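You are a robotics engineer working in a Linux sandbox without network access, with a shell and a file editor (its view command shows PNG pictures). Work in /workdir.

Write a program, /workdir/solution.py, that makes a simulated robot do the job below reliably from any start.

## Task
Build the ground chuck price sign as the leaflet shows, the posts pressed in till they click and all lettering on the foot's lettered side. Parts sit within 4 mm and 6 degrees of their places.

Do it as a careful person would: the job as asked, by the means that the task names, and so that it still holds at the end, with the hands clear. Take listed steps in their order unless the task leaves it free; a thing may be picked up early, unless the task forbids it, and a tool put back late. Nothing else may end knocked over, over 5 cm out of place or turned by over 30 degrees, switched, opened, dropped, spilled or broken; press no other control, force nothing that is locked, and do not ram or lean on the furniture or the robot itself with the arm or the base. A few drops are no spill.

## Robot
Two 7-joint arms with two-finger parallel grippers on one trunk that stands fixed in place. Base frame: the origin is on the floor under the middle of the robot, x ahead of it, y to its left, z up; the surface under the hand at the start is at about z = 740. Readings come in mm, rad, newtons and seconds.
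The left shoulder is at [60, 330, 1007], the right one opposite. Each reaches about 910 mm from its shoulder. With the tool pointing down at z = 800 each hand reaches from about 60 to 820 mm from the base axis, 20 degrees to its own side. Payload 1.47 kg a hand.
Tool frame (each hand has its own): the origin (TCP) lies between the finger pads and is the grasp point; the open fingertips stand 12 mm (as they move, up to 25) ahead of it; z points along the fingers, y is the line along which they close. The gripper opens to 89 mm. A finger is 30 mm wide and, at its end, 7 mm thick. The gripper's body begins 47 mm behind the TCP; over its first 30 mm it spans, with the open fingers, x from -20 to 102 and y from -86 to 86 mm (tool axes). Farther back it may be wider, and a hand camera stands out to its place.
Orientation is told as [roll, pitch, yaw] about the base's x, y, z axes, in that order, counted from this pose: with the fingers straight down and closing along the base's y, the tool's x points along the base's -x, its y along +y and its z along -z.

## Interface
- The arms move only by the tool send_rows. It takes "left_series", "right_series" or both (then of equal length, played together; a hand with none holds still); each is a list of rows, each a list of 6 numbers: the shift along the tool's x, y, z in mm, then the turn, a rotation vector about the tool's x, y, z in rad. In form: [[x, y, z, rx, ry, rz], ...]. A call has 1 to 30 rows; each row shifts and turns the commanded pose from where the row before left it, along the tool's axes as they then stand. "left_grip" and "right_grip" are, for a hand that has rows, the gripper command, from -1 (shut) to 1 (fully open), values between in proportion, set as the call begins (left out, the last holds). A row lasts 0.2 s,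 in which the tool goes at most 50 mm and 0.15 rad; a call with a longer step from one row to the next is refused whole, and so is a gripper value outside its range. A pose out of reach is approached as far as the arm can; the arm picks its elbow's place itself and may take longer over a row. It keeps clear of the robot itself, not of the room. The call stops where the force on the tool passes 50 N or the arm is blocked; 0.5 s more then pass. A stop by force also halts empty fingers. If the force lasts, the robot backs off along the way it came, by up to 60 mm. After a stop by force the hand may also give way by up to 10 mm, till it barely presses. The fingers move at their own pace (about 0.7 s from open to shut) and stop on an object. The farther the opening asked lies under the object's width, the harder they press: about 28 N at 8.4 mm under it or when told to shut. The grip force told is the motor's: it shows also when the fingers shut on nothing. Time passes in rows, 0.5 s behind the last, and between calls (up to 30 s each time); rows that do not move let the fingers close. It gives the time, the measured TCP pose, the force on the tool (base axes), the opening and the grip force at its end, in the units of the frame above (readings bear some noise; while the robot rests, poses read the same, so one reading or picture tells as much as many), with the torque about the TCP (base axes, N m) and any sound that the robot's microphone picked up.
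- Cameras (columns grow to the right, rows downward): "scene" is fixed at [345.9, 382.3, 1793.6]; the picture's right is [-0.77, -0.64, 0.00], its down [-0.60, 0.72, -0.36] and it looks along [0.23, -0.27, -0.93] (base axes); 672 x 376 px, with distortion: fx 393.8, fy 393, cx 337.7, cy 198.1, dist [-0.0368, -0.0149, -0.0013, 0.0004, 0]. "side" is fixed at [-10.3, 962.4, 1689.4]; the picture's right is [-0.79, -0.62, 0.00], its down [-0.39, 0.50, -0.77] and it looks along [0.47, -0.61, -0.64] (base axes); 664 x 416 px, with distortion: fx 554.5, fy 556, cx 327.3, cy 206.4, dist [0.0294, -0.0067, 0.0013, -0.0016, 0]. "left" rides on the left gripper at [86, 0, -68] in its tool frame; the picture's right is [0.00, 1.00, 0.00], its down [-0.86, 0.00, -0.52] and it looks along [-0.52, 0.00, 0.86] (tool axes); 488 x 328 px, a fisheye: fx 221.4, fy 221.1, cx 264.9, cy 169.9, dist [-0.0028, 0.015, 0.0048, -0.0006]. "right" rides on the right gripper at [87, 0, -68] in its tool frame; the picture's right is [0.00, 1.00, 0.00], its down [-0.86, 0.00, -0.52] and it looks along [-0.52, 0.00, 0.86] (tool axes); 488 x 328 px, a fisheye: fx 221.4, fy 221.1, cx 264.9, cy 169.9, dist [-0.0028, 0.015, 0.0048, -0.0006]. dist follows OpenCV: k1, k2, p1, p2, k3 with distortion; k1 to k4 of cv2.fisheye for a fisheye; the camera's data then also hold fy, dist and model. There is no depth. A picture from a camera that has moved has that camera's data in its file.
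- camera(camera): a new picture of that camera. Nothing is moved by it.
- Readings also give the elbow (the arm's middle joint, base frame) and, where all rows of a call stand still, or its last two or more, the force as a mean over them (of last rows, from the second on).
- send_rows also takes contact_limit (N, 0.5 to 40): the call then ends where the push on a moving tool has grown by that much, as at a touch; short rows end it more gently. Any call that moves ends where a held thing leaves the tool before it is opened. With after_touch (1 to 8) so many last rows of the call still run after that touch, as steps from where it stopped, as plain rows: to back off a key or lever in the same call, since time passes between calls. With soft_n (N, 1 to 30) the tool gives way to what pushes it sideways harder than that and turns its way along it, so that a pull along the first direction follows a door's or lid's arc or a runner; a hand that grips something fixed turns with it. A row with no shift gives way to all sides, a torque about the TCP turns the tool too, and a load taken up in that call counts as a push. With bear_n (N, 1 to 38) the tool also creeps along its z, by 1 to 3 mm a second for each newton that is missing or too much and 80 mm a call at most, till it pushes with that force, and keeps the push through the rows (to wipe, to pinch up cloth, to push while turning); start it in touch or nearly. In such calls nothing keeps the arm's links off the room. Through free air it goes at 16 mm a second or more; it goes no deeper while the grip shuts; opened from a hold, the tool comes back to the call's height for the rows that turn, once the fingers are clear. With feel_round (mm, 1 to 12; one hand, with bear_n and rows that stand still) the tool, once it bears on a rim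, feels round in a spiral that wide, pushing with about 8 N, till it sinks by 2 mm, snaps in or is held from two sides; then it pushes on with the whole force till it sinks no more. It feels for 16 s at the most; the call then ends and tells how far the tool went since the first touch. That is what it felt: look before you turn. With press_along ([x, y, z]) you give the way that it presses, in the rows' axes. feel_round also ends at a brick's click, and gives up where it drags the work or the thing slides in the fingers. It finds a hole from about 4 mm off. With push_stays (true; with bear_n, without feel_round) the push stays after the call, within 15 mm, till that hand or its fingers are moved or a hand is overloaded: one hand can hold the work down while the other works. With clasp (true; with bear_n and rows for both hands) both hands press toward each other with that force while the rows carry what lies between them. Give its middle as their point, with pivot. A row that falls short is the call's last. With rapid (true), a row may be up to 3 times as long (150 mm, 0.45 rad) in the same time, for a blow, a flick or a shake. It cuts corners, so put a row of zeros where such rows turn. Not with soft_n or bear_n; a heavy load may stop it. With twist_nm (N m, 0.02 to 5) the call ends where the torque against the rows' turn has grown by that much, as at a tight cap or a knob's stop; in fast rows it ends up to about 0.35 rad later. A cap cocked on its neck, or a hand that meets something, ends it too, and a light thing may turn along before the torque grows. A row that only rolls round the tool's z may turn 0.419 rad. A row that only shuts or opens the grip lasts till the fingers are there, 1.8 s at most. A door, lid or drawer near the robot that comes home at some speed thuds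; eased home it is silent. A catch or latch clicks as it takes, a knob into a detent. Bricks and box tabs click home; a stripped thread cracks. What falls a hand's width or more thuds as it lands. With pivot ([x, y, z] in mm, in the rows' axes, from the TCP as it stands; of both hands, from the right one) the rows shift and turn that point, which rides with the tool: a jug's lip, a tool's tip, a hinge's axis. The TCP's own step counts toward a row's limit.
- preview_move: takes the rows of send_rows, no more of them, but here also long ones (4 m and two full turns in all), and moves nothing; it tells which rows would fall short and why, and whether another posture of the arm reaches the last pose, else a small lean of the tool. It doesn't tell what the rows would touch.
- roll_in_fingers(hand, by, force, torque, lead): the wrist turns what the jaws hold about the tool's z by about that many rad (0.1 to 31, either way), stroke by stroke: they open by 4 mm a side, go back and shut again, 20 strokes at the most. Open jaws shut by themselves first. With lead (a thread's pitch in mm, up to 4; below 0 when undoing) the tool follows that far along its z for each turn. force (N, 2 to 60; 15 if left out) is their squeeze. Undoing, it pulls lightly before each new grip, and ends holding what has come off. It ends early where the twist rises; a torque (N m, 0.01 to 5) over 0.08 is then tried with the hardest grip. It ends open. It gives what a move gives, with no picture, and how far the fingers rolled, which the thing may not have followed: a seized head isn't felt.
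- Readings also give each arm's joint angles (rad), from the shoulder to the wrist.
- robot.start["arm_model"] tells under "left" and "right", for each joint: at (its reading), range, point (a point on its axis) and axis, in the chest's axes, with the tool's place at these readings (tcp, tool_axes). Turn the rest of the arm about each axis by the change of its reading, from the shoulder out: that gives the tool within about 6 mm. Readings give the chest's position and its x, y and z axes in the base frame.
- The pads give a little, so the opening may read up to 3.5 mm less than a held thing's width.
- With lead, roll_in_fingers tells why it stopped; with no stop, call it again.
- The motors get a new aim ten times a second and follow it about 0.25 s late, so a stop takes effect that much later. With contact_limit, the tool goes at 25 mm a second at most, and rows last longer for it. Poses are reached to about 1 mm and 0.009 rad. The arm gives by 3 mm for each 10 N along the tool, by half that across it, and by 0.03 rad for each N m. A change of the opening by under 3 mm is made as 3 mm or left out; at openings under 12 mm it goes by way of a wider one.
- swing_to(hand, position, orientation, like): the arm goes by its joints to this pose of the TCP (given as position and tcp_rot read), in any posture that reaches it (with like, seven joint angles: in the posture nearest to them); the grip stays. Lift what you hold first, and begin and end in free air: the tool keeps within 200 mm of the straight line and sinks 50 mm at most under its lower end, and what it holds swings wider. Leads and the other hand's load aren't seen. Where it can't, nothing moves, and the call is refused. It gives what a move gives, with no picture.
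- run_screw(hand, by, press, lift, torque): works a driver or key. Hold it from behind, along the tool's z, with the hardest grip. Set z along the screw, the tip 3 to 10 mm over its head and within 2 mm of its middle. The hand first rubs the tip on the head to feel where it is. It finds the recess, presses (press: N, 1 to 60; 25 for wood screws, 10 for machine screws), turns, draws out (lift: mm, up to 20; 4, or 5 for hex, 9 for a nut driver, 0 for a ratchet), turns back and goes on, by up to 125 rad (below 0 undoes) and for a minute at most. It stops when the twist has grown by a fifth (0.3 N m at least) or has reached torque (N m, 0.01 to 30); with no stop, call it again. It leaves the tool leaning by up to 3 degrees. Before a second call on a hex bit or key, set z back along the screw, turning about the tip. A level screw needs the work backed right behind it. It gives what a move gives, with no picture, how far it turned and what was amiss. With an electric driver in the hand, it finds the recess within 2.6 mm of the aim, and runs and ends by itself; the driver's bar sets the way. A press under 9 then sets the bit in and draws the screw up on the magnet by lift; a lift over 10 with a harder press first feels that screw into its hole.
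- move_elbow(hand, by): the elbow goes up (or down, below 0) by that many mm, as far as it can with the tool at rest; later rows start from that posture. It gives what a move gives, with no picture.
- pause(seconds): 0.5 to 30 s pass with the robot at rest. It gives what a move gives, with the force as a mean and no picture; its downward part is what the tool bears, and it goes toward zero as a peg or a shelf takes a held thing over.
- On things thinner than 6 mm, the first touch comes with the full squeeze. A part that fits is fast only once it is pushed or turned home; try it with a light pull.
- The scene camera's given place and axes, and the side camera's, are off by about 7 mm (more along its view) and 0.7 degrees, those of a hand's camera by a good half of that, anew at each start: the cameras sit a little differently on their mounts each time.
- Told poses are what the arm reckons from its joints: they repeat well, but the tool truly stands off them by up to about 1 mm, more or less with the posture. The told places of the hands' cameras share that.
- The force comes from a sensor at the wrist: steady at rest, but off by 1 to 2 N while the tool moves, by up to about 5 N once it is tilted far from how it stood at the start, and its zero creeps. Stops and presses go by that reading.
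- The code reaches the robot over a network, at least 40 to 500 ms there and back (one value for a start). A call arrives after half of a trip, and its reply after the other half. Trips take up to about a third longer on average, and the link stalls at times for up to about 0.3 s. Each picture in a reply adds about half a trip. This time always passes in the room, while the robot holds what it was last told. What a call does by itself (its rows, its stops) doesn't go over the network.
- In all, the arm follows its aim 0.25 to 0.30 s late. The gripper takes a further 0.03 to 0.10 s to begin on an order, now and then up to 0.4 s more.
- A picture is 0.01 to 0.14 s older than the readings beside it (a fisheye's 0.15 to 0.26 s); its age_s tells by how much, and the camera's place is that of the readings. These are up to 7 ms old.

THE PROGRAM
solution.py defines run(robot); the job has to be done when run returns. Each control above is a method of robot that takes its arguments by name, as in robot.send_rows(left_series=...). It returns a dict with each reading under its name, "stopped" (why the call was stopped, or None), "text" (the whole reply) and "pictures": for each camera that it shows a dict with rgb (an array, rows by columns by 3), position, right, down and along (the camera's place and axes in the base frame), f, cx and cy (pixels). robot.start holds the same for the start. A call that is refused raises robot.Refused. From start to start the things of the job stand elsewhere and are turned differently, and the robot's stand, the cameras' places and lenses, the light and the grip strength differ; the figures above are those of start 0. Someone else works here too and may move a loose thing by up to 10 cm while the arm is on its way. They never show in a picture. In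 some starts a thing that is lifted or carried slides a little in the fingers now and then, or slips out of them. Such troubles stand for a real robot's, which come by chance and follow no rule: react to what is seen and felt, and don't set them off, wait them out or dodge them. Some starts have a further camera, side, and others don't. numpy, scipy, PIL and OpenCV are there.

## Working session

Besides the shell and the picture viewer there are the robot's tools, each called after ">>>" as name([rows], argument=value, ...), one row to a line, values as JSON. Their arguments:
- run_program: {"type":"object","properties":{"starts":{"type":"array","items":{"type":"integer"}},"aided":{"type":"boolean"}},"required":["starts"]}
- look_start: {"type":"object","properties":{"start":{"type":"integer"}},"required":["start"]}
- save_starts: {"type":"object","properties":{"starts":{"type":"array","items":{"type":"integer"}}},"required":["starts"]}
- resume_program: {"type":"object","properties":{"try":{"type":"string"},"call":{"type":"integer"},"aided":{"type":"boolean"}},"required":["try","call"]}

Start 0 reads:
time_s: 0.0
left_position: [417.2, 200.4, 1050.2]
left_tcp_rot: [0.0, 0.0, 0.0]
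left_contact_force: [0.0, 0.0, 0.0]
left_ft_torque: [0.0, 0.0, 0.0]
left_finger_gap: 88.8
left_grip_force: 0.1
left_joint angles: [0.668, -0.351, -0.269, 2.14, -0.094, 1.34, -2.705]
left_elbow: [27.0, 373.9, 1299.8]
right_position: [435.2, -157.3, 1006.0]
right_tcp_rot: [0.0, 0.0, 0.0]
right_contact_force: [0.0, 0.0, 0.0]
right_ft_torque: [0.0, 0.0, 0.0]
right_finger_gap: 88.8
right_grip_force: 0.0
right_joint angles: [1.45, -0.363, -0.899, 2.143, -0.298, 1.244, -2.457]
right_elbow: [92.0, -408.0, 1292.9]
chest position: [0.2, 0.0, 1007.2]
chest axes: [[1.0, 0.0004, 0.0], [-0.0004, 1.0, 0.0], [0.0, 0.0, 1.0]]
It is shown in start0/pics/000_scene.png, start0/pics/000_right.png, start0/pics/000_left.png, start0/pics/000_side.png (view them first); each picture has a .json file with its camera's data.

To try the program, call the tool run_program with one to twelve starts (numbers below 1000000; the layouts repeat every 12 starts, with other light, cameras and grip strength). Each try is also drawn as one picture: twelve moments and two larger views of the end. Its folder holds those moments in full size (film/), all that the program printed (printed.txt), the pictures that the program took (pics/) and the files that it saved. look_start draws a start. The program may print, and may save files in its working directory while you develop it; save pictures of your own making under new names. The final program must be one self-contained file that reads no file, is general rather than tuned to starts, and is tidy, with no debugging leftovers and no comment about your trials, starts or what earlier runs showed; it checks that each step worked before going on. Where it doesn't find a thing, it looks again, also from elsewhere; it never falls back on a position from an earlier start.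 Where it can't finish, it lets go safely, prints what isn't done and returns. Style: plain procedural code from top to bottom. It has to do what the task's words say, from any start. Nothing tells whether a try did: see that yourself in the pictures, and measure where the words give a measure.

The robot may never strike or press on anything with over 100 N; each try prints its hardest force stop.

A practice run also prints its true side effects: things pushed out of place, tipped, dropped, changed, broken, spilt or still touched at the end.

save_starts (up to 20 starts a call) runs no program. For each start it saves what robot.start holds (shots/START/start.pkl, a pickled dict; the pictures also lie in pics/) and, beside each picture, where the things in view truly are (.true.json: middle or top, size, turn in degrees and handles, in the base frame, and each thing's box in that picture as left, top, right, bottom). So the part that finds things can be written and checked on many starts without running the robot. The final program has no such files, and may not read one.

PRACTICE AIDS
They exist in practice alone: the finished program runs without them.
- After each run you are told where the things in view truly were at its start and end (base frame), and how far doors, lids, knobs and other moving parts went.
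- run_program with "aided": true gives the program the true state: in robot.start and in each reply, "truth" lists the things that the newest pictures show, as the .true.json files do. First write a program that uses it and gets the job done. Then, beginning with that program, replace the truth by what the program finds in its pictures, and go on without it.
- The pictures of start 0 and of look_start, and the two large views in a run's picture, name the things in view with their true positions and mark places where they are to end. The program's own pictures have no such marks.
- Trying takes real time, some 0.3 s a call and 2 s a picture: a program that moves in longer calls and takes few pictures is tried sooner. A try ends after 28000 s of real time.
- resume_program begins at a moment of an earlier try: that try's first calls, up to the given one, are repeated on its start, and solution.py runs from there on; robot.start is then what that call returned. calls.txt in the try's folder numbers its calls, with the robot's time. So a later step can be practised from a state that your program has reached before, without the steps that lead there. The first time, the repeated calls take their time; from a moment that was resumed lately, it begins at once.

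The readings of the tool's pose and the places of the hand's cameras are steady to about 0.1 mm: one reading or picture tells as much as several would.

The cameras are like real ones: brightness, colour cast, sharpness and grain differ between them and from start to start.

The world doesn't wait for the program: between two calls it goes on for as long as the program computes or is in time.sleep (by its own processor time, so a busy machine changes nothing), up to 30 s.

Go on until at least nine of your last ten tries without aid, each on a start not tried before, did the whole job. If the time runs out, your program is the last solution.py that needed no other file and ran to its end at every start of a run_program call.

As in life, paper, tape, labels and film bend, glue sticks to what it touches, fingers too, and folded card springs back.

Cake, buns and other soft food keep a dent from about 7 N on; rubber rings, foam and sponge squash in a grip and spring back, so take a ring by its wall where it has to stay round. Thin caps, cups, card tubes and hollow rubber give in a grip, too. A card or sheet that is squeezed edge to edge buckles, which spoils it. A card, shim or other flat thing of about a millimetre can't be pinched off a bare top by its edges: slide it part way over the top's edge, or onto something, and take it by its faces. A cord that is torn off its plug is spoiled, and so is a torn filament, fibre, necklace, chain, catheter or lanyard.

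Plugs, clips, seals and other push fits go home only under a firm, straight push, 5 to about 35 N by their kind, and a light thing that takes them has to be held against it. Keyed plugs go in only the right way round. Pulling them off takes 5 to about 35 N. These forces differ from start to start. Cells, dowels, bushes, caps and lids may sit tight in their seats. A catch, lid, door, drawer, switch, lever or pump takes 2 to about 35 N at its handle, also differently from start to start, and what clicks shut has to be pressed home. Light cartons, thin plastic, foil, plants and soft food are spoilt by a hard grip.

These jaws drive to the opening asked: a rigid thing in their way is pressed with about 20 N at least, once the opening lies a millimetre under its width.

```bash
cd /workdir; ls -laR . | head -60; cat start0/pics/*.json; nproc; free -g; python -c "import cv2, scipy, numpy; print(cv2.__version__, scipy.__version__, numpy.__version__)"
```

```text
.:
total 16
drwxr-xr-x  4 agent agent 4096 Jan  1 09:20 .
drwxr-xr-x 22 root  root  4096 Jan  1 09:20 ..
drwxr-xr-x  2 agent agent 4096 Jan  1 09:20 pics
drwxr-xr-x  3 agent agent 4096 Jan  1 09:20 start0

./pics:
total 8
drwxr-xr-x 2 agent agent 4096 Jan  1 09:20 .
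drwxr-xr-x 4 agent agent 4096 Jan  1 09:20 ..

./start0:
total 12
drwxr-xr-x 3 agent agent 4096 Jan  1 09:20 .
drwxr-xr-x 4 agent agent 4096 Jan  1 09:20 ..
drwxr-xr-x 2 agent agent 4096 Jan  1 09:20 pics

./start0/pics:
total 1232
drwxr-xr-x 2 agent agent   4096 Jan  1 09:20 .
drwxr-xr-x 3 agent agent   4096 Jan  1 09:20 ..
-rw-r--r-- 1 agent agent    267 Jan  1  1970 000_left.json
-rw-r--r-- 1 agent agent 229346 Jan  1  1970 000_left.png
-rw-r--r-- 1 agent agent    270 Jan  1  1970 000_right.json
-rw-r--r-- 1 agent agent 214851 Jan  1  1970 000_right.png
-rw-r--r-- 1 agent agent    276 Jan  1  1970 000_scene.json
-rw-r--r-- 1 agent agent 350639 Jan  1  1970 000_scene.png
-rw-r--r-- 1 agent agent    274 Jan  1  1970 000_side.json
-rw-r--r-- 1 agent agent 436021 Jan  1  1970 000_side.png
{"position": [329.9, 200.5, 1117.1], "right": [0.0001, 1.0, 0.0002], "down": [0.856, -0.0002, 0.5169], "along": [0.5169, 0.0001, -0.856], "f": 221.4, "cx": 264.9, "cy": 169.9, "fy": 221.1, "dist": [-0.0028, 0.015, 0.0048, -0.0006], "model": "fisheye", "age_s": 0.233}{"position": [349.7, -157.5, 1073.9], "right": [-0.0001, 1.0, 0.0002], "down": [0.8561, 0.0001, 0.5167], "along": [0.5167, 0.0002, -0.8561], "f": 221.4, "cx": 264.9, "cy": 169.9, "fy": 221.1, "dist": [-0.0028, 0.015, 0.0048, -0.0006], "model": "fisheye", "age_s": 0.201}{"position": [345.9, 382.3, 1793.6], "right": [-0.7683, -0.6401, 0.0], "down": [-0.5979, 0.7177, -0.357], "along": [0.2285, -0.2743, -0.9341], "f": 393.8, "cx": 337.7, "cy": 198.1, "fy": 393.0, "dist": [-0.0368, -0.0149, -0.0013, 0.0004, 0], "model": "radial", "age_s": 0.132}{"position": [-10.3, 962.4, 1689.4], "right": [-0.7877, -0.616, 0.0], "down": [-0.3934, 0.503, -0.7696], "along": [0.4741, -0.6062, -0.6386], "f": 554.5, "cx": 327.3, "cy": 206.4, "fy": 556.0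, "dist": [0.0294, -0.0067, 0.0013, -0.0016, 0], "model": "radial", "age_s": 0.117}2
               total        used        free      shared  buff/cache   available
Mem:               3           0           3           0           0           3
Swap:              0           0           0
4.12.0 1.16.1 2.3.5
```

View /workdir/start0/pics/000_scene.png

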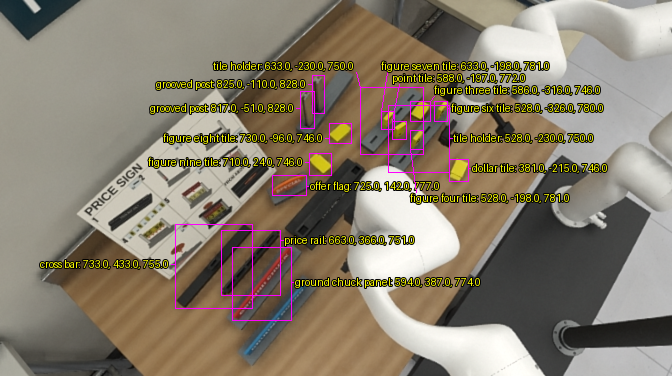

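View /workdir/start0/pics/000_right.png

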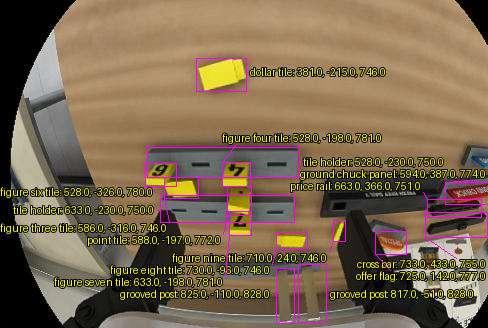

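View /workdir/start0/pics/000_left.png

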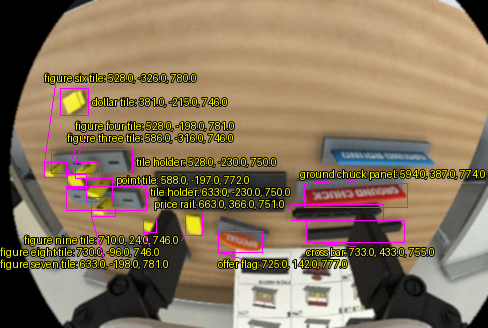

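View /workdir/start0/pics/000_side.png

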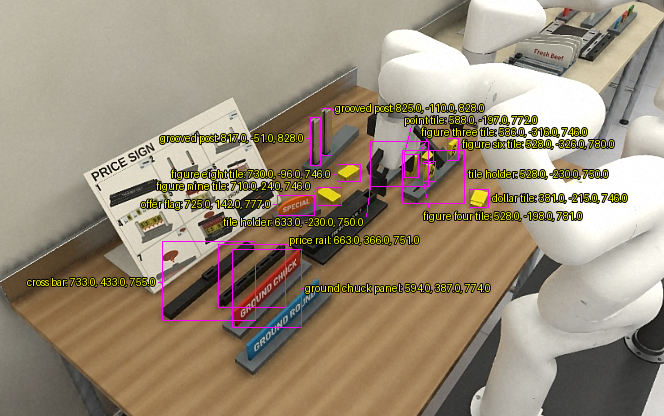

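>>> save_starts(starts=[0,1,2,3,4,5,6,7,8,9,10,11])

```text
shots/0: start.pkl, pics/000_scene.true.json, pics/000_right.true.json, pics/000_left.true.json, pics/000_side.true.json
shots/1: start.pkl, pics/000_scene.true.json, pics/000_right.true.json, pics/000_left.true.json, pics/000_side.true.json
shots/2: start.pkl, pics/000_scene.true.json, pics/000_right.true.json, pics/000_left.true.json, pics/000_side.true.json
shots/3: start.pkl, pics/000_scene.true.json, pics/000_right.true.json, pics/000_left.true.json, pics/000_side.true.json
shots/4: start.pkl, pics/000_scene.true.json, pics/000_right.true.json, pics/000_left.true.json, pics/000_side.true.json
shots/5: start.pkl, pics/000_scene.true.json, pics/000_right.true.json, pics/000_left.true.json, pics/000_side.true.json
shots/6: start.pkl, pics/000_scene.true.json, pics/000_right.true.json, pics/000_left.true.json, pics/000_side.true.json
shots/7: start.pkl, pics/000_scene.true.json, pics/000_right.true.json, pics/000_left.true.json, pics/000_side.true.json
shots/8: start.pkl, pics/000_scene.true.json, pics/000_right.true.json, pics/000_left.true.json, pics/000_side.true.json
shots/9: start.pkl, pics/000_scene.true.json, pics/000_right.true.json, pics/000_left.true.json, pics/000_side.true.json
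shots/10: start.pkl, pics/000_scene.true.json, pics/000_right.true.json, pics/000_left.true.json, pics/000_side.true.json
shots/11: start.pkl, pics/000_scene.true.json, pics/000_right.true.json, pics/000_left.true.json, pics/000_side.true.json
```

```bash
cd /workdir; ls shots/0 shots/0/pics; python -c "
import pickle,json
s=pickle.load(open('shots/0/start.pkl','rb'))
for k,v in s.items():
    if k=='pictures':
        for c,p in v.items(): print(c,{a:(b if a!='rgb' else b.shape) for a,b in p.items()})
    else: print(k,v)
"; cat shots/0/pics/000_scene.true.json
```

```text
shots/0:
pics
start.pkl

shots/0/pics:
000_left.json
000_left.png
000_left.true.json
000_right.json
000_right.png
000_right.true.json
000_scene.json
000_scene.png
000_scene.true.json
000_side.json
000_side.png
000_side.true.json
stopped None
text time_s: 0.0
left_position: [417.2, 200.4, 1050.2]
left_tcp_rot: [0.0, 0.0, 0.0]
left_contact_force: [0.0, 0.0, 0.0]
left_ft_torque: [0.0, 0.0, 0.0]
left_finger_gap: 88.8
left_grip_force: 0.1
left_joint angles: [0.668, -0.351, -0.269, 2.14, -0.094, 1.34, -2.705]
left_elbow: [27.0, 373.9, 1299.8]
right_position: [435.2, -157.3, 1006.0]
right_tcp_rot: [0.0, 0.0, 0.0]
right_contact_force: [0.0, 0.0, 0.0]
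right_ft_torque: [0.0, 0.0, 0.0]
right_finger_gap: 88.8
right_grip_force: 0.0
right_joint angles: [1.45, -0.363, -0.899, 2.143, -0.298, 1.244, -2.457]
right_elbow: [92.0, -408.0, 1292.9]
chest position: [0.2, 0.0, 1007.2]
chest axes: [[1.0, 0.0004, 0.0], [-0.0004, 1.0, 0.0], [0.0, 0.0, 1.0]]
time_s 0.0
left_position [417.2, 200.4, 1050.2]
left_tcp_rot [0.0, 0.0, 0.0]
left_contact_force [0.0, 0.0, 0.0]
left_ft_torque [0.0, 0.0, 0.0]
left_finger_gap 88.8
left_grip_force 0.1
left_joint angles [0.668, -0.351, -0.269, 2.14, -0.094, 1.34, -2.705]
left_elbow [27.0, 373.9, 1299.8]
right_position [435.2, -157.3, 1006.0]
right_tcp_rot [0.0, 0.0, 0.0]
right_contact_force [0.0, 0.0, 0.0]
right_ft_torque [0.0, 0.0, 0.0]
right_finger_gap 88.8
right_grip_force 0.0
right_joint angles [1.45, -0.363, -0.899, 2.143, -0.298, 1.244, -2.457]
right_elbow [92.0, -408.0, 1292.9]
chest position [0.2, 0.0, 1007.2]
chest axes [[1.0, 0.0004, 0.0], [-0.0004, 1.0, 0.0], [0.0, 0.0, 1.0]]
scene {'position': array([ 345.9,  382.3, 1793.6]), 'right': array([-0.7683, -0.6401,  0.    ]), 'down': array([-0.5979,  0.7177, -0.357 ]), 'along': array([ 0.2285, -0.2743, -0.9341]), 'f': 393.8, 'cx': 337.7, 'cy': 198.1, 'fy': 393.0, 'dist': array([-0.0368, -0.0149, -0.0013,  0.0004,  0.    ]), 'model': 'radial', 'age_s': 0.132, 'rgb': (376, 672, 3)}
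right {'position': array([ 349.7, -157.5, 1073.9]), 'right': array([-1.e-04,  1.e+00,  2.e-04]), 'down': array([8.561e-01, 1.000e-04, 5.167e-01]), 'along': array([ 5.167e-01,  2.000e-04, -8.561e-01]), 'f': 221.4, 'cx': 264.9, 'cy': 169.9, 'fy': 221.1, 'dist': array([-0.0028,  0.015 ,  0.0048, -0.0006]), 'model': 'fisheye', 'age_s': 0.201, 'rgb': (328, 488, 3)}
left {'position': array([ 329.9,  200.5, 1117.1]), 'right': array([1.e-04, 1.e+00, 2.e-04]), 'down': array([ 8.560e-01, -2.000e-04,  5.169e-01]), 'along': array([ 5.169e-01,  1.000e-04, -8.560e-01]), 'f': 221.4, 'cx': 264.9, 'cy': 169.9, 'fy': 221.1, 'dist': array([-0.0028,  0.015 ,  0.0048, -0.0006]), 'model': 'fisheye', 'age_s': 0.233, 'rgb': (328, 488, 3)}
side {'position': array([ -10.3,  962.4, 1689.4]), 'right': array([-0.7877, -0.616 ,  0.    ]), 'down': array([-0.3934,  0.503 , -0.7696]), 'along': array([ 0.4741, -0.6062, -0.6386]), 'f': 554.5, 'cx': 327.3, 'cy': 206.4, 'fy': 556.0, 'dist': array([ 0.0294, -0.0067,  0.0013, -0.0016,  0.    ]), 'model': 'radial', 'age_s': 0.117, 'rgb': (416, 664, 3)}
arm_model {'left': {'at': [0.66829, -0.35011, -0.2693, 2.13995, -0.09407, 1.34094, -2.70543], 'range': [[-3.05433, 3.05433], [-2.02458, 2.05949], [-3.05433, 3.05433], [-0.05236, 3.15905], [-3.05433, 3.05433], [-1.65806, 3.10669], [-3.05433, 3.05433]], 'point': [[60.0, 330.0, 0.0], [60.0, 330.0, 0.0], [-18.9, 392.3, 275.2], [27.1, 373.8, 292.6], [348.4, 232.1, 289.8], [348.4, 232.1, 289.8], [417.3, 200.0, 192.8]], 'axis': [[0.0, 0.0, -1.0], [0.6196, 0.7849, 0.0], [0.2692, -0.2125, -0.9393], [0.4011, 0.9115, -0.0913], [-0.8827, 0.4112, 0.2276], [0.4223, 0.9065, 0.0001], [-0.0002, 0.0, 1.0]], 'slides': [False, False, False, False, False, False, False], 'tcp': [417.3, 200.0, 43.0], 'tool_axes': [[-1.0, -0.0002, -0.0002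], [-0.0002, 1.0, 0.0], [0.0002, 0.0, -1.0]]}, 'right': {'at': [1.45089, -0.36338, -0.89815, 2.14379, -0.29793, 1.24442, -2.4576], 'range': [[-3.05433, 3.05433], [-2.02458, 2.05949], [-3.05433, 3.05433], [-0.05236, 3.15905], [-3.05433, 3.05433], [-1.65806, 3.10669], [-3.05433, 3.05433]], 'point': [[60.0, -330.0, 0.0], [60.0, -330.0, 0.0], [47.6, -433.4, 273.9], [92.0, -407.9, 285.5], [376.2, -205.5, 245.9], [376.2, -205.5, 245.9], [435.1, -157.5, 148.8]], 'axis': [[0.0, 0.0, 1.0], [-0.9928, 0.1196, 0.0], [-0.0425, -0.3528, 0.9347], [-0.5312, 0.8004, 0.2779], [0.7341, 0.5986, -0.3207], [-0.632, 0.775, -0.0001], [0.0, -0.0001, -1.0]], 'slides': [False, False, False, False, False, False, False], 'tcp': [435.1, -157.5, -1.0], 'tool_axes': [[-1.0, -0.0002, 0.0], [-0.0002, 1.0, -0.0001], [0.0, -0.0001, -1.0]]}}
{"time_s": 0.0, "things": [{"name": "price rail", "centre": [663.0, 366.0, 751.0], "size": [218.0, 18.0, 22.0], "yaw": 91.0, "tilt": 0, "foot_top_z": [740.0, 762.0], "box": [221, 230, 280, 295]}, {"name": "dollar tile", "centre": [381.0, -215.0, 746.0], "size": [36.0, 12.0, 64.0], "yaw": 12.0, "tilt": 90, "foot_top_z": [740.0, 752.0], "box": [449, 159, 468, 181]}, {"name": "figure three tile", "centre": [586.0, -316.0, 746.0], "size": [36.0, 12.0, 64.0], "yaw": -175.0, "tilt": 90, "foot_top_z": [740.0, 752.0], "box": [410, 101, 430, 121]}, {"name": "point tile", "centre": [588.0, -197.0, 772.0], "size": [36.0, 12.0, 64.0], "yaw": -106.0, "tilt": 0, "foot_top_z": [740.0, 804.0], "box": [392, 121, 406, 139]}, {"name": "figure nine tile", "centre": [710.0, 24.0, 746.0], "size": [36.0, 12.0, 64.0], "yaw": -95.0, "tilt": 90, "foot_top_z": [740.0, 752.0], "box": [309, 153, 331, 175]}, {"name": "figure eight tile", "centre": [730.0, -96.0, 746.0], "size": [36.0, 12.0, 64.0], "yaw":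 175.0, "tilt": 90, "foot_top_z": [740.0, 752.0], "box": [329, 123, 351, 143]}, {"name": "ground chuck panel", "centre": [594.0, 387.0, 774.0], "size": [218.0, 6.0, 52.0], "yaw": -87.0, "tilt": 0, "foot_top_z": [748.0, 800.0], "box": [232, 247, 291, 320]}, {"name": "cross bar", "centre": [733.0, 433.0, 755.0], "size": [264.0, 27.0, 30.0], "yaw": -88.0, "tilt": 0, "foot_top_z": [740.0, 770.0], "box": [175, 224, 252, 308]}, {"name": "offer flag", "centre": [725.0, 142.0, 777.0], "size": [104.0, 6.0, 55.0], "yaw": -111.0, "tilt": 0, "foot_top_z": [749.0, 804.0], "box": [272, 175, 306, 195]}, {"name": "grooved post", "centre": [817.0, -51.0, 828.0], "size": [24.0, 18.0, 161.0], "yaw": -82.0, "tilt": 0, "foot_top_z": [748.0, 909.0], "box": [300, 91, 314, 128]}, {"name": "grooved post", "centre": [825.0, -110.0, 828.0], "size": [24.0, 18.0, 161.0], "yaw": -82.0, "tilt": 0, "foot_top_z": [748.0, 909.0], "box": [312, 75, 324, 113]}, {"name": "figure four tile", "centre": [528.0, -198.0, 781.0], "size": [36.0, 12.0, 64.0], "yaw": -90.0, "tilt": 0, "foot_top_z": [749.0, 813.0], "box": [410, 130, 423, 149]}, {"name": "tile holder", "centre": [528.0, -230.0, 750.0], "size": [260.0, 50.0, 20.0], "yaw": -90.0, "tilt": 0, "foot_top_z": [740.0, 760.0], "box": [388, 105, 449, 172]}, {"name": "figure six tile", "centre": [528.0, -326.0, 780.0], "size": [36.0, 12.0, 64.0], "yaw": -90.0, "tilt": 0, "foot_top_z": [748.0, 813.0], "box": [434, 101, 447, 121]}, {"name": "figure seven tile", "centre": [633.0, -198.0, 781.0], "size": [36.0, 12.0, 64.0], "yaw": -90.0, "tilt": 0, "foot_top_z": [749.0, 813.0], "box": [381, 111, 394, 129]}, {"name": "tile holder", "centre": [633.0, -230.0, 750.0], "size": [260.0, 50.0, 20.0], "yaw": -90.0, "tilt": 0, "foot_top_z": [740.0, 760.0], "box": [360, 87, 423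, 154]}]}
```

```bash
cd /workdir; mkdir -p tmp; cat > tmp/sum.py <<'E'
import pickle,json,glob,sys
for s in map(int,sys.argv[1:]):
    T={}
    for f in glob.glob(f'shots/{s}/pics/*.true.json'):
        for t in json.load(open(f))['things']:
            T[(t['name'],tuple(t['centre']))]=t
    st=pickle.load(open(f'shots/{s}/start.pkl','rb'))
    print('== start',s,list(st['pictures']),st['left_position'],st['right_position'],st['left_tcp_rot'],st['chest position'])
    for k in sorted(T):
        t=T[k]; print('  ',t['name'],t['centre'],t['size'],t['yaw'],t['tilt'],t['foot_top_z'],{a:b for a,b in t.items() if a not in('name','centre','size','yaw','tilt','foot_top_z','box')} or '')
E
python tmp/sum.py 0 1 2 3 4 5
```

```text
== start 0 ['scene', 'right', 'left', 'side'] [417.2, 200.4, 1050.2] [435.2, -157.3, 1006.0] [0.0, 0.0, 0.0] [0.2, 0.0, 1007.2]
   cross bar [733.0, 433.0, 755.0] [264.0, 27.0, 30.0] -88.0 0 [740.0, 770.0] 
   dollar tile [381.0, -215.0, 746.0] [36.0, 12.0, 64.0] 12.0 90 [740.0, 752.0] 
   figure eight tile [730.0, -96.0, 746.0] [36.0, 12.0, 64.0] 175.0 90 [740.0, 752.0] 
   figure four tile [528.0, -198.0, 781.0] [36.0, 12.0, 64.0] -90.0 0 [749.0, 813.0] 
   figure nine tile [710.0, 24.0, 746.0] [36.0, 12.0, 64.0] -95.0 90 [740.0, 752.0] 
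   figure seven tile [633.0, -198.0, 781.0] [36.0, 12.0, 64.0] -90.0 0 [749.0, 813.0] 
   figure six tile [528.0, -326.0, 780.0] [36.0, 12.0, 64.0] -90.0 0 [748.0, 813.0] 
   figure three tile [586.0, -316.0, 746.0] [36.0, 12.0, 64.0] -175.0 90 [740.0, 752.0] 
   grooved post [817.0, -51.0, 828.0] [24.0, 18.0, 161.0] -82.0 0 [748.0, 909.0] 
   grooved post [825.0, -110.0, 828.0] [24.0, 18.0, 161.0] -82.0 0 [748.0, 909.0] 
   ground chuck panel [594.0, 387.0, 774.0] [218.0, 6.0, 52.0] -87.0 0 [748.0, 800.0] 
   offer flag [725.0, 142.0, 777.0] [104.0, 6.0, 55.0] -111.0 0 [749.0, 804.0] 
   point tile [588.0, -197.0, 772.0] [36.0, 12.0, 64.0] -106.0 0 [740.0, 804.0] 
   price rail [663.0, 366.0, 751.0] [218.0, 18.0, 22.0] 91.0 0 [740.0, 762.0] 
   tile holder [528.0, -230.0, 750.0] [260.0, 50.0, 20.0] -90.0 0 [740.0, 760.0] 
   tile holder [633.0, -230.0, 750.0] [260.0, 50.0, 20.0] -90.0 0 [740.0, 760.0] 
== start 1 ['scene', 'right', 'left', 'side'] [487.9, 217.6, 1003.4] [506.8, -214.7, 992.2] [0.0, -0.002, 0.002] [-0.1, 0.0, 1007.0]
   cross bar [746.0, 345.0, 755.0] [264.0, 27.0, 30.0] -90.0 0 [740.0, 770.0] 
   dollar tile [400.0, -152.0, 746.0] [36.0, 12.0, 64.0] -87.0 90 [740.0, 752.0] 
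   figure eight tile [885.0, -245.0, 746.0] [36.0, 12.0, 64.0] 137.0 90 [740.0, 752.0] 
   figure four tile [528.0, -298.0, 781.0] [36.0, 12.0, 64.0] -90.0 0 [749.0, 813.0] 
   figure nine tile [403.0, -106.0, 746.0] [36.0, 12.0, 64.0] 119.0 90 [740.0, 752.0] 
   figure seven tile [633.0, -298.0, 781.0] [36.0, 12.0, 64.0] -90.0 0 [749.0, 813.0] 
   figure three tile [681.0, -311.0, 746.0] [36.0, 12.0, 64.0] 5.0 90 [740.0, 752.0] 
   grooved post [738.0, -295.0, 828.0] [24.0, 18.0, 161.0] -90.0 0 [748.0, 909.0] 
   grooved post [738.0, -235.0, 828.0] [24.0, 18.0, 161.0] -90.0 0 [748.0, 909.0] 
   ground chuck panel [606.0, 300.0, 774.0] [218.0, 6.0, 52.0] -93.0 0 [748.0, 800.0] 
   ground round panel [508.0, 330.0, 774.0] [218.0, 6.0, 52.0] -90.0 0 [748.0, 800.0] 
   offer flag [726.0, -96.0, 777.0] [104.0, 6.0, 55.0] -73.0 0 [749.0, 804.0] 
   panel holder [508.0, 330.0, 748.0] [250.0, 50.0, 16.0] -90.0 0 [740.0, 756.0] 
   point tile [465.0, 12.0, 746.0] [36.0, 12.0, 64.0] 100.0 90 [740.0, 752.0] 
   price rail [688.0, 382.0, 751.0] [218.0, 18.0, 22.0] 100.0 0 [740.0, 762.0] 
   tile holder [528.0, -330.0, 750.0] [260.0, 50.0, 20.0] -90.0 0 [740.0, 760.0] 
== start 2 ['scene', 'right', 'left', 'side'] [426.8, 179.3, 1081.3] [449.0, -196.7, 995.8] [0.0, 0.0, 0.0] [-0.0, -0.0, 1006.9]
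   cross bar [735.0, 459.0, 755.0] [264.0, 27.0, 30.0] -95.0 0 [740.0, 770.0] 
   dollar tile [819.0, -206.0, 746.0] [36.0, 12.0, 64.0] 147.0 90 [740.0, 752.0] 
   figure eight tile [421.0, -7.0, 746.0] [36.0, 12.0, 64.0] 179.0 90 [740.0, 752.0] 
   figure four tile [528.0, -198.0, 781.0] [36.0, 12.0, 64.0] -90.0 0 [749.0, 813.0] 
   figure nine tile [558.0, -439.0, 746.0] [36.0, 12.0, 64.0] 47.0 90 [740.0, 752.0] 
   figure seven tile [633.0, -198.0, 781.0] [36.0, 12.0, 64.0] -90.0 0 [749.0, 813.0] 
   figure six tile [528.0, -326.0, 780.0] [36.0, 12.0, 64.0] -90.0 0 [748.0, 813.0] 
   figure three tile [625.0, -403.0, 772.0] [36.0, 12.0, 64.0] 59.0 0 [740.0, 804.0] 
   grooved post [728.0, -196.0, 828.0] [24.0, 18.0, 161.0] -94.0 0 [748.0, 909.0] 
   grooved post [732.0, -136.0, 828.0] [24.0, 18.0, 161.0] -94.0 0 [748.0, 909.0] 
   ground chuck panel [599.0, 466.0, 774.0] [218.0, 6.0, 52.0] -83.0 0 [748.0, 800.0] 
   offer flag [742.0, 101.0, 777.0] [104.0, 6.0, 55.0] -116.0 0 [749.0, 804.0] 
   point tile [580.0, -252.0, 746.0] [36.0, 12.0, 64.0] -167.0 90 [740.0, 752.0] 
   price rail [676.0, 472.0, 751.0] [218.0, 18.0, 22.0] -90.0 0 [740.0, 762.0] 
   tile holder [528.0, -230.0, 750.0] [260.0, 50.0, 20.0] -90.0 0 [740.0, 760.0] 
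   tile holder [633.0, -230.0, 750.0] [260.0, 50.0, 20.0] -90.0 0 [740.0, 760.0] 
== start 3 ['scene', 'right', 'left', 'side'] [474.0, 289.6, 1004.2] [425.7, -181.3, 1033.4] [0.0, 0.0, 0.002] [-0.1, 0.1, 1007.1]
   cross bar [754.0, 362.0, 755.0] [264.0, 27.0, 30.0] -91.0 0 [740.0, 770.0] 
   dollar tile [423.0, -86.0, 746.0] [36.0, 12.0, 64.0] 120.0 90 [740.0, 752.0] 
   figure eight tile [631.0, -562.0, 746.0] [36.0, 12.0, 64.0] 102.0 90 [740.0, 752.0] 
   figure four tile [528.0, -298.0, 781.0] [36.0, 12.0, 64.0] -90.0 0 [749.0, 813.0] 
   figure nine tile [457.0, 52.0, 746.0] [36.0, 12.0, 64.0] 122.0 90 [740.0, 752.0] 
   figure three tile [383.0, -342.0, 746.0] [36.0, 12.0, 64.0] -72.0 90 [740.0, 752.0] 
   grooved post [726.0, -179.0, 828.0] [24.0, 18.0, 161.0] -75.0 0 [748.0, 909.0] 
   grooved post [741.0, -237.0, 828.0] [24.0, 18.0, 161.0] -75.0 0 [748.0, 909.0] 
   ground chuck panel [607.0, 333.0, 774.0] [218.0, 6.0, 52.0] -83.0 0 [748.0, 800.0] 
   ground round panel [508.0, 330.0, 774.0] [218.0, 6.0, 52.0] -90.0 0 [748.0, 800.0] 
   offer flag [718.0, 12.0, 777.0] [104.0, 6.0, 55.0] -100.0 0 [749.0, 804.0] 
   panel holder [508.0, 330.0, 748.0] [250.0, 50.0, 16.0] -90.0 0 [740.0, 756.0] 
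   panel holder [607.0, 333.0, 748.0] [250.0, 50.0, 16.0] -83.0 0 [740.0, 756.0] 
   point tile [815.0, -1.0, 746.0] [36.0, 12.0, 64.0] -48.0 90 [740.0, 752.0] 
   price rail [693.0, 395.0, 751.0] [218.0, 18.0, 22.0] 101.0 0 [740.0, 762.0] 
   tile holder [528.0, -330.0, 750.0] [260.0, 50.0, 20.0] -90.0 0 [740.0, 760.0] 
== start 4 ['scene', 'right', 'left', 'side'] [417.8, 199.7, 1064.7] [338.0, -618.8, 1092.0] [0.0, 0.0, 0.002] [-0.0, -0.1, 1007.1]
   cross bar [730.0, 313.0, 755.0] [264.0, 27.0, 30.0] -92.0 0 [740.0, 770.0] 
   dollar tile [426.0, -289.0, 746.0] [36.0, 12.0, 64.0] 7.0 90 [740.0, 752.0] 
   figure eight tile [330.0, -70.0, 746.0] [36.0, 12.0, 64.0] -44.0 90 [740.0, 752.0] 
   figure nine tile [849.0, -278.0, 746.0] [36.0, 12.0, 64.0] -128.0 90 [740.0, 752.0] 
   figure six tile [528.0, -426.0, 780.0] [36.0, 12.0, 64.0] -90.0 0 [748.0, 813.0] 
   figure three tile [588.0, -310.0, 772.0] [36.0, 12.0, 64.0] 51.0 0 [740.0, 804.0] 
   grooved post [716.0, -312.0, 828.0] [24.0, 18.0, 161.0] -94.0 0 [748.0, 909.0] 
   grooved post [720.0, -252.0, 828.0] [24.0, 18.0, 161.0] -94.0 0 [748.0, 909.0] 
   ground chuck panel [583.0, 282.0, 774.0] [218.0, 6.0, 52.0] -87.0 0 [748.0, 800.0] 
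   ground round panel [508.0, 330.0, 774.0] [218.0, 6.0, 52.0] -90.0 0 [748.0, 800.0] 
   offer flag [724.0, 78.0, 777.0] [104.0, 6.0, 55.0] -112.0 0 [749.0, 804.0] 
   panel holder [508.0, 330.0, 748.0] [250.0, 50.0, 16.0] -90.0 0 [740.0, 756.0] 
   panel holder [583.0, 282.0, 748.0] [250.0, 50.0, 16.0] -87.0 0 [740.0, 756.0] 
   point tile [566.0, -520.0, 746.0] [36.0, 12.0, 64.0] 126.0 90 [740.0, 752.0] 
   price rail [652.0, 280.0, 751.0] [218.0, 18.0, 22.0] -94.0 0 [740.0, 762.0] 
   sign foot [608.0, 0.0, 758.0] [280.0, 100.0, 36.0] -90.0 0 [740.0, 776.0] 
== start 5 ['scene', 'right', 'left', 'side'] [414.1, 206.9, 1093.0] [380.3, -93.7, 1091.1] [-0.001, 0.0, 0.001] [-0.1, 0.0, 1006.9]
   cross bar [740.0, 425.0, 755.0] [264.0, 27.0, 30.0] -95.0 0 [740.0, 770.0] 
   dollar tile [633.0, -62.0, 746.0] [36.0, 12.0, 64.0] -95.0 90 [740.0, 752.0] 
   figure eight tile [413.0, -95.0, 746.0] [36.0, 12.0, 64.0] -167.0 90 [740.0, 752.0] 
   figure four tile [528.0, -198.0, 781.0] [36.0, 12.0, 64.0] -90.0 0 [749.0, 813.0] 
   figure nine tile [688.0, -413.0, 746.0] [36.0, 12.0, 64.0] 162.0 90 [740.0, 752.0] 
   figure seven tile [633.0, -198.0, 781.0] [36.0, 12.0, 64.0] -90.0 0 [749.0, 813.0] 
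   figure three tile [404.0, -212.0, 746.0] [36.0, 12.0, 64.0] 6.0 90 [740.0, 752.0] 
   grooved post [842.0, -74.0, 828.0] [24.0, 18.0, 161.0] -93.0 0 [748.0, 909.0] 
   grooved post [845.0, -14.0, 828.0] [24.0, 18.0, 161.0] -93.0 0 [748.0, 909.0] 
   ground chuck panel [596.0, 446.0, 774.0] [218.0, 6.0, 52.0] -82.0 0 [748.0, 800.0] 
   ground round panel [508.0, 430.0, 774.0] [218.0, 6.0, 52.0] -90.0 0 [748.0, 800.0] 
   offer flag [724.0, 174.0, 777.0] [104.0, 6.0, 55.0] -87.0 0 [749.0, 804.0] 
   point tile [461.0, 53.0, 746.0] [36.0, 12.0, 64.0] -63.0 90 [740.0, 752.0] 
   price rail [681.0, 385.0, 751.0] [218.0, 18.0, 22.0] -87.0 0 [740.0, 762.0] 
   sign foot [608.0, 100.0, 758.0] [280.0, 100.0, 36.0] -90.0 0 [740.0, 776.0] 
   tile holder [528.0, -230.0, 750.0] [260.0, 50.0, 20.0] -90.0 0 [740.0, 760.0] 
```

```bash
cd /workdir; python -c "
import cv2,pickle,numpy as np
s=pickle.load(open('shots/0/start.pkl','rb'))
im=s['pictures']['side']['rgb'][:,:,::-1]
cv2.imwrite('tmp/a.png',cv2.resize(im[80:400,50:520],None,fx=3,fy=3,interpolation=cv2.INTER_CUBIC))
im=s['pictures']['scene']['rgb'][:,:,::-1]
cv2.imwrite('tmp/b.png',cv2.resize(im[50:376,50:520],None,fx=3,fy=3,interpolation=cv2.INTER_CUBIC))
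"
```

```text
(no output)
```

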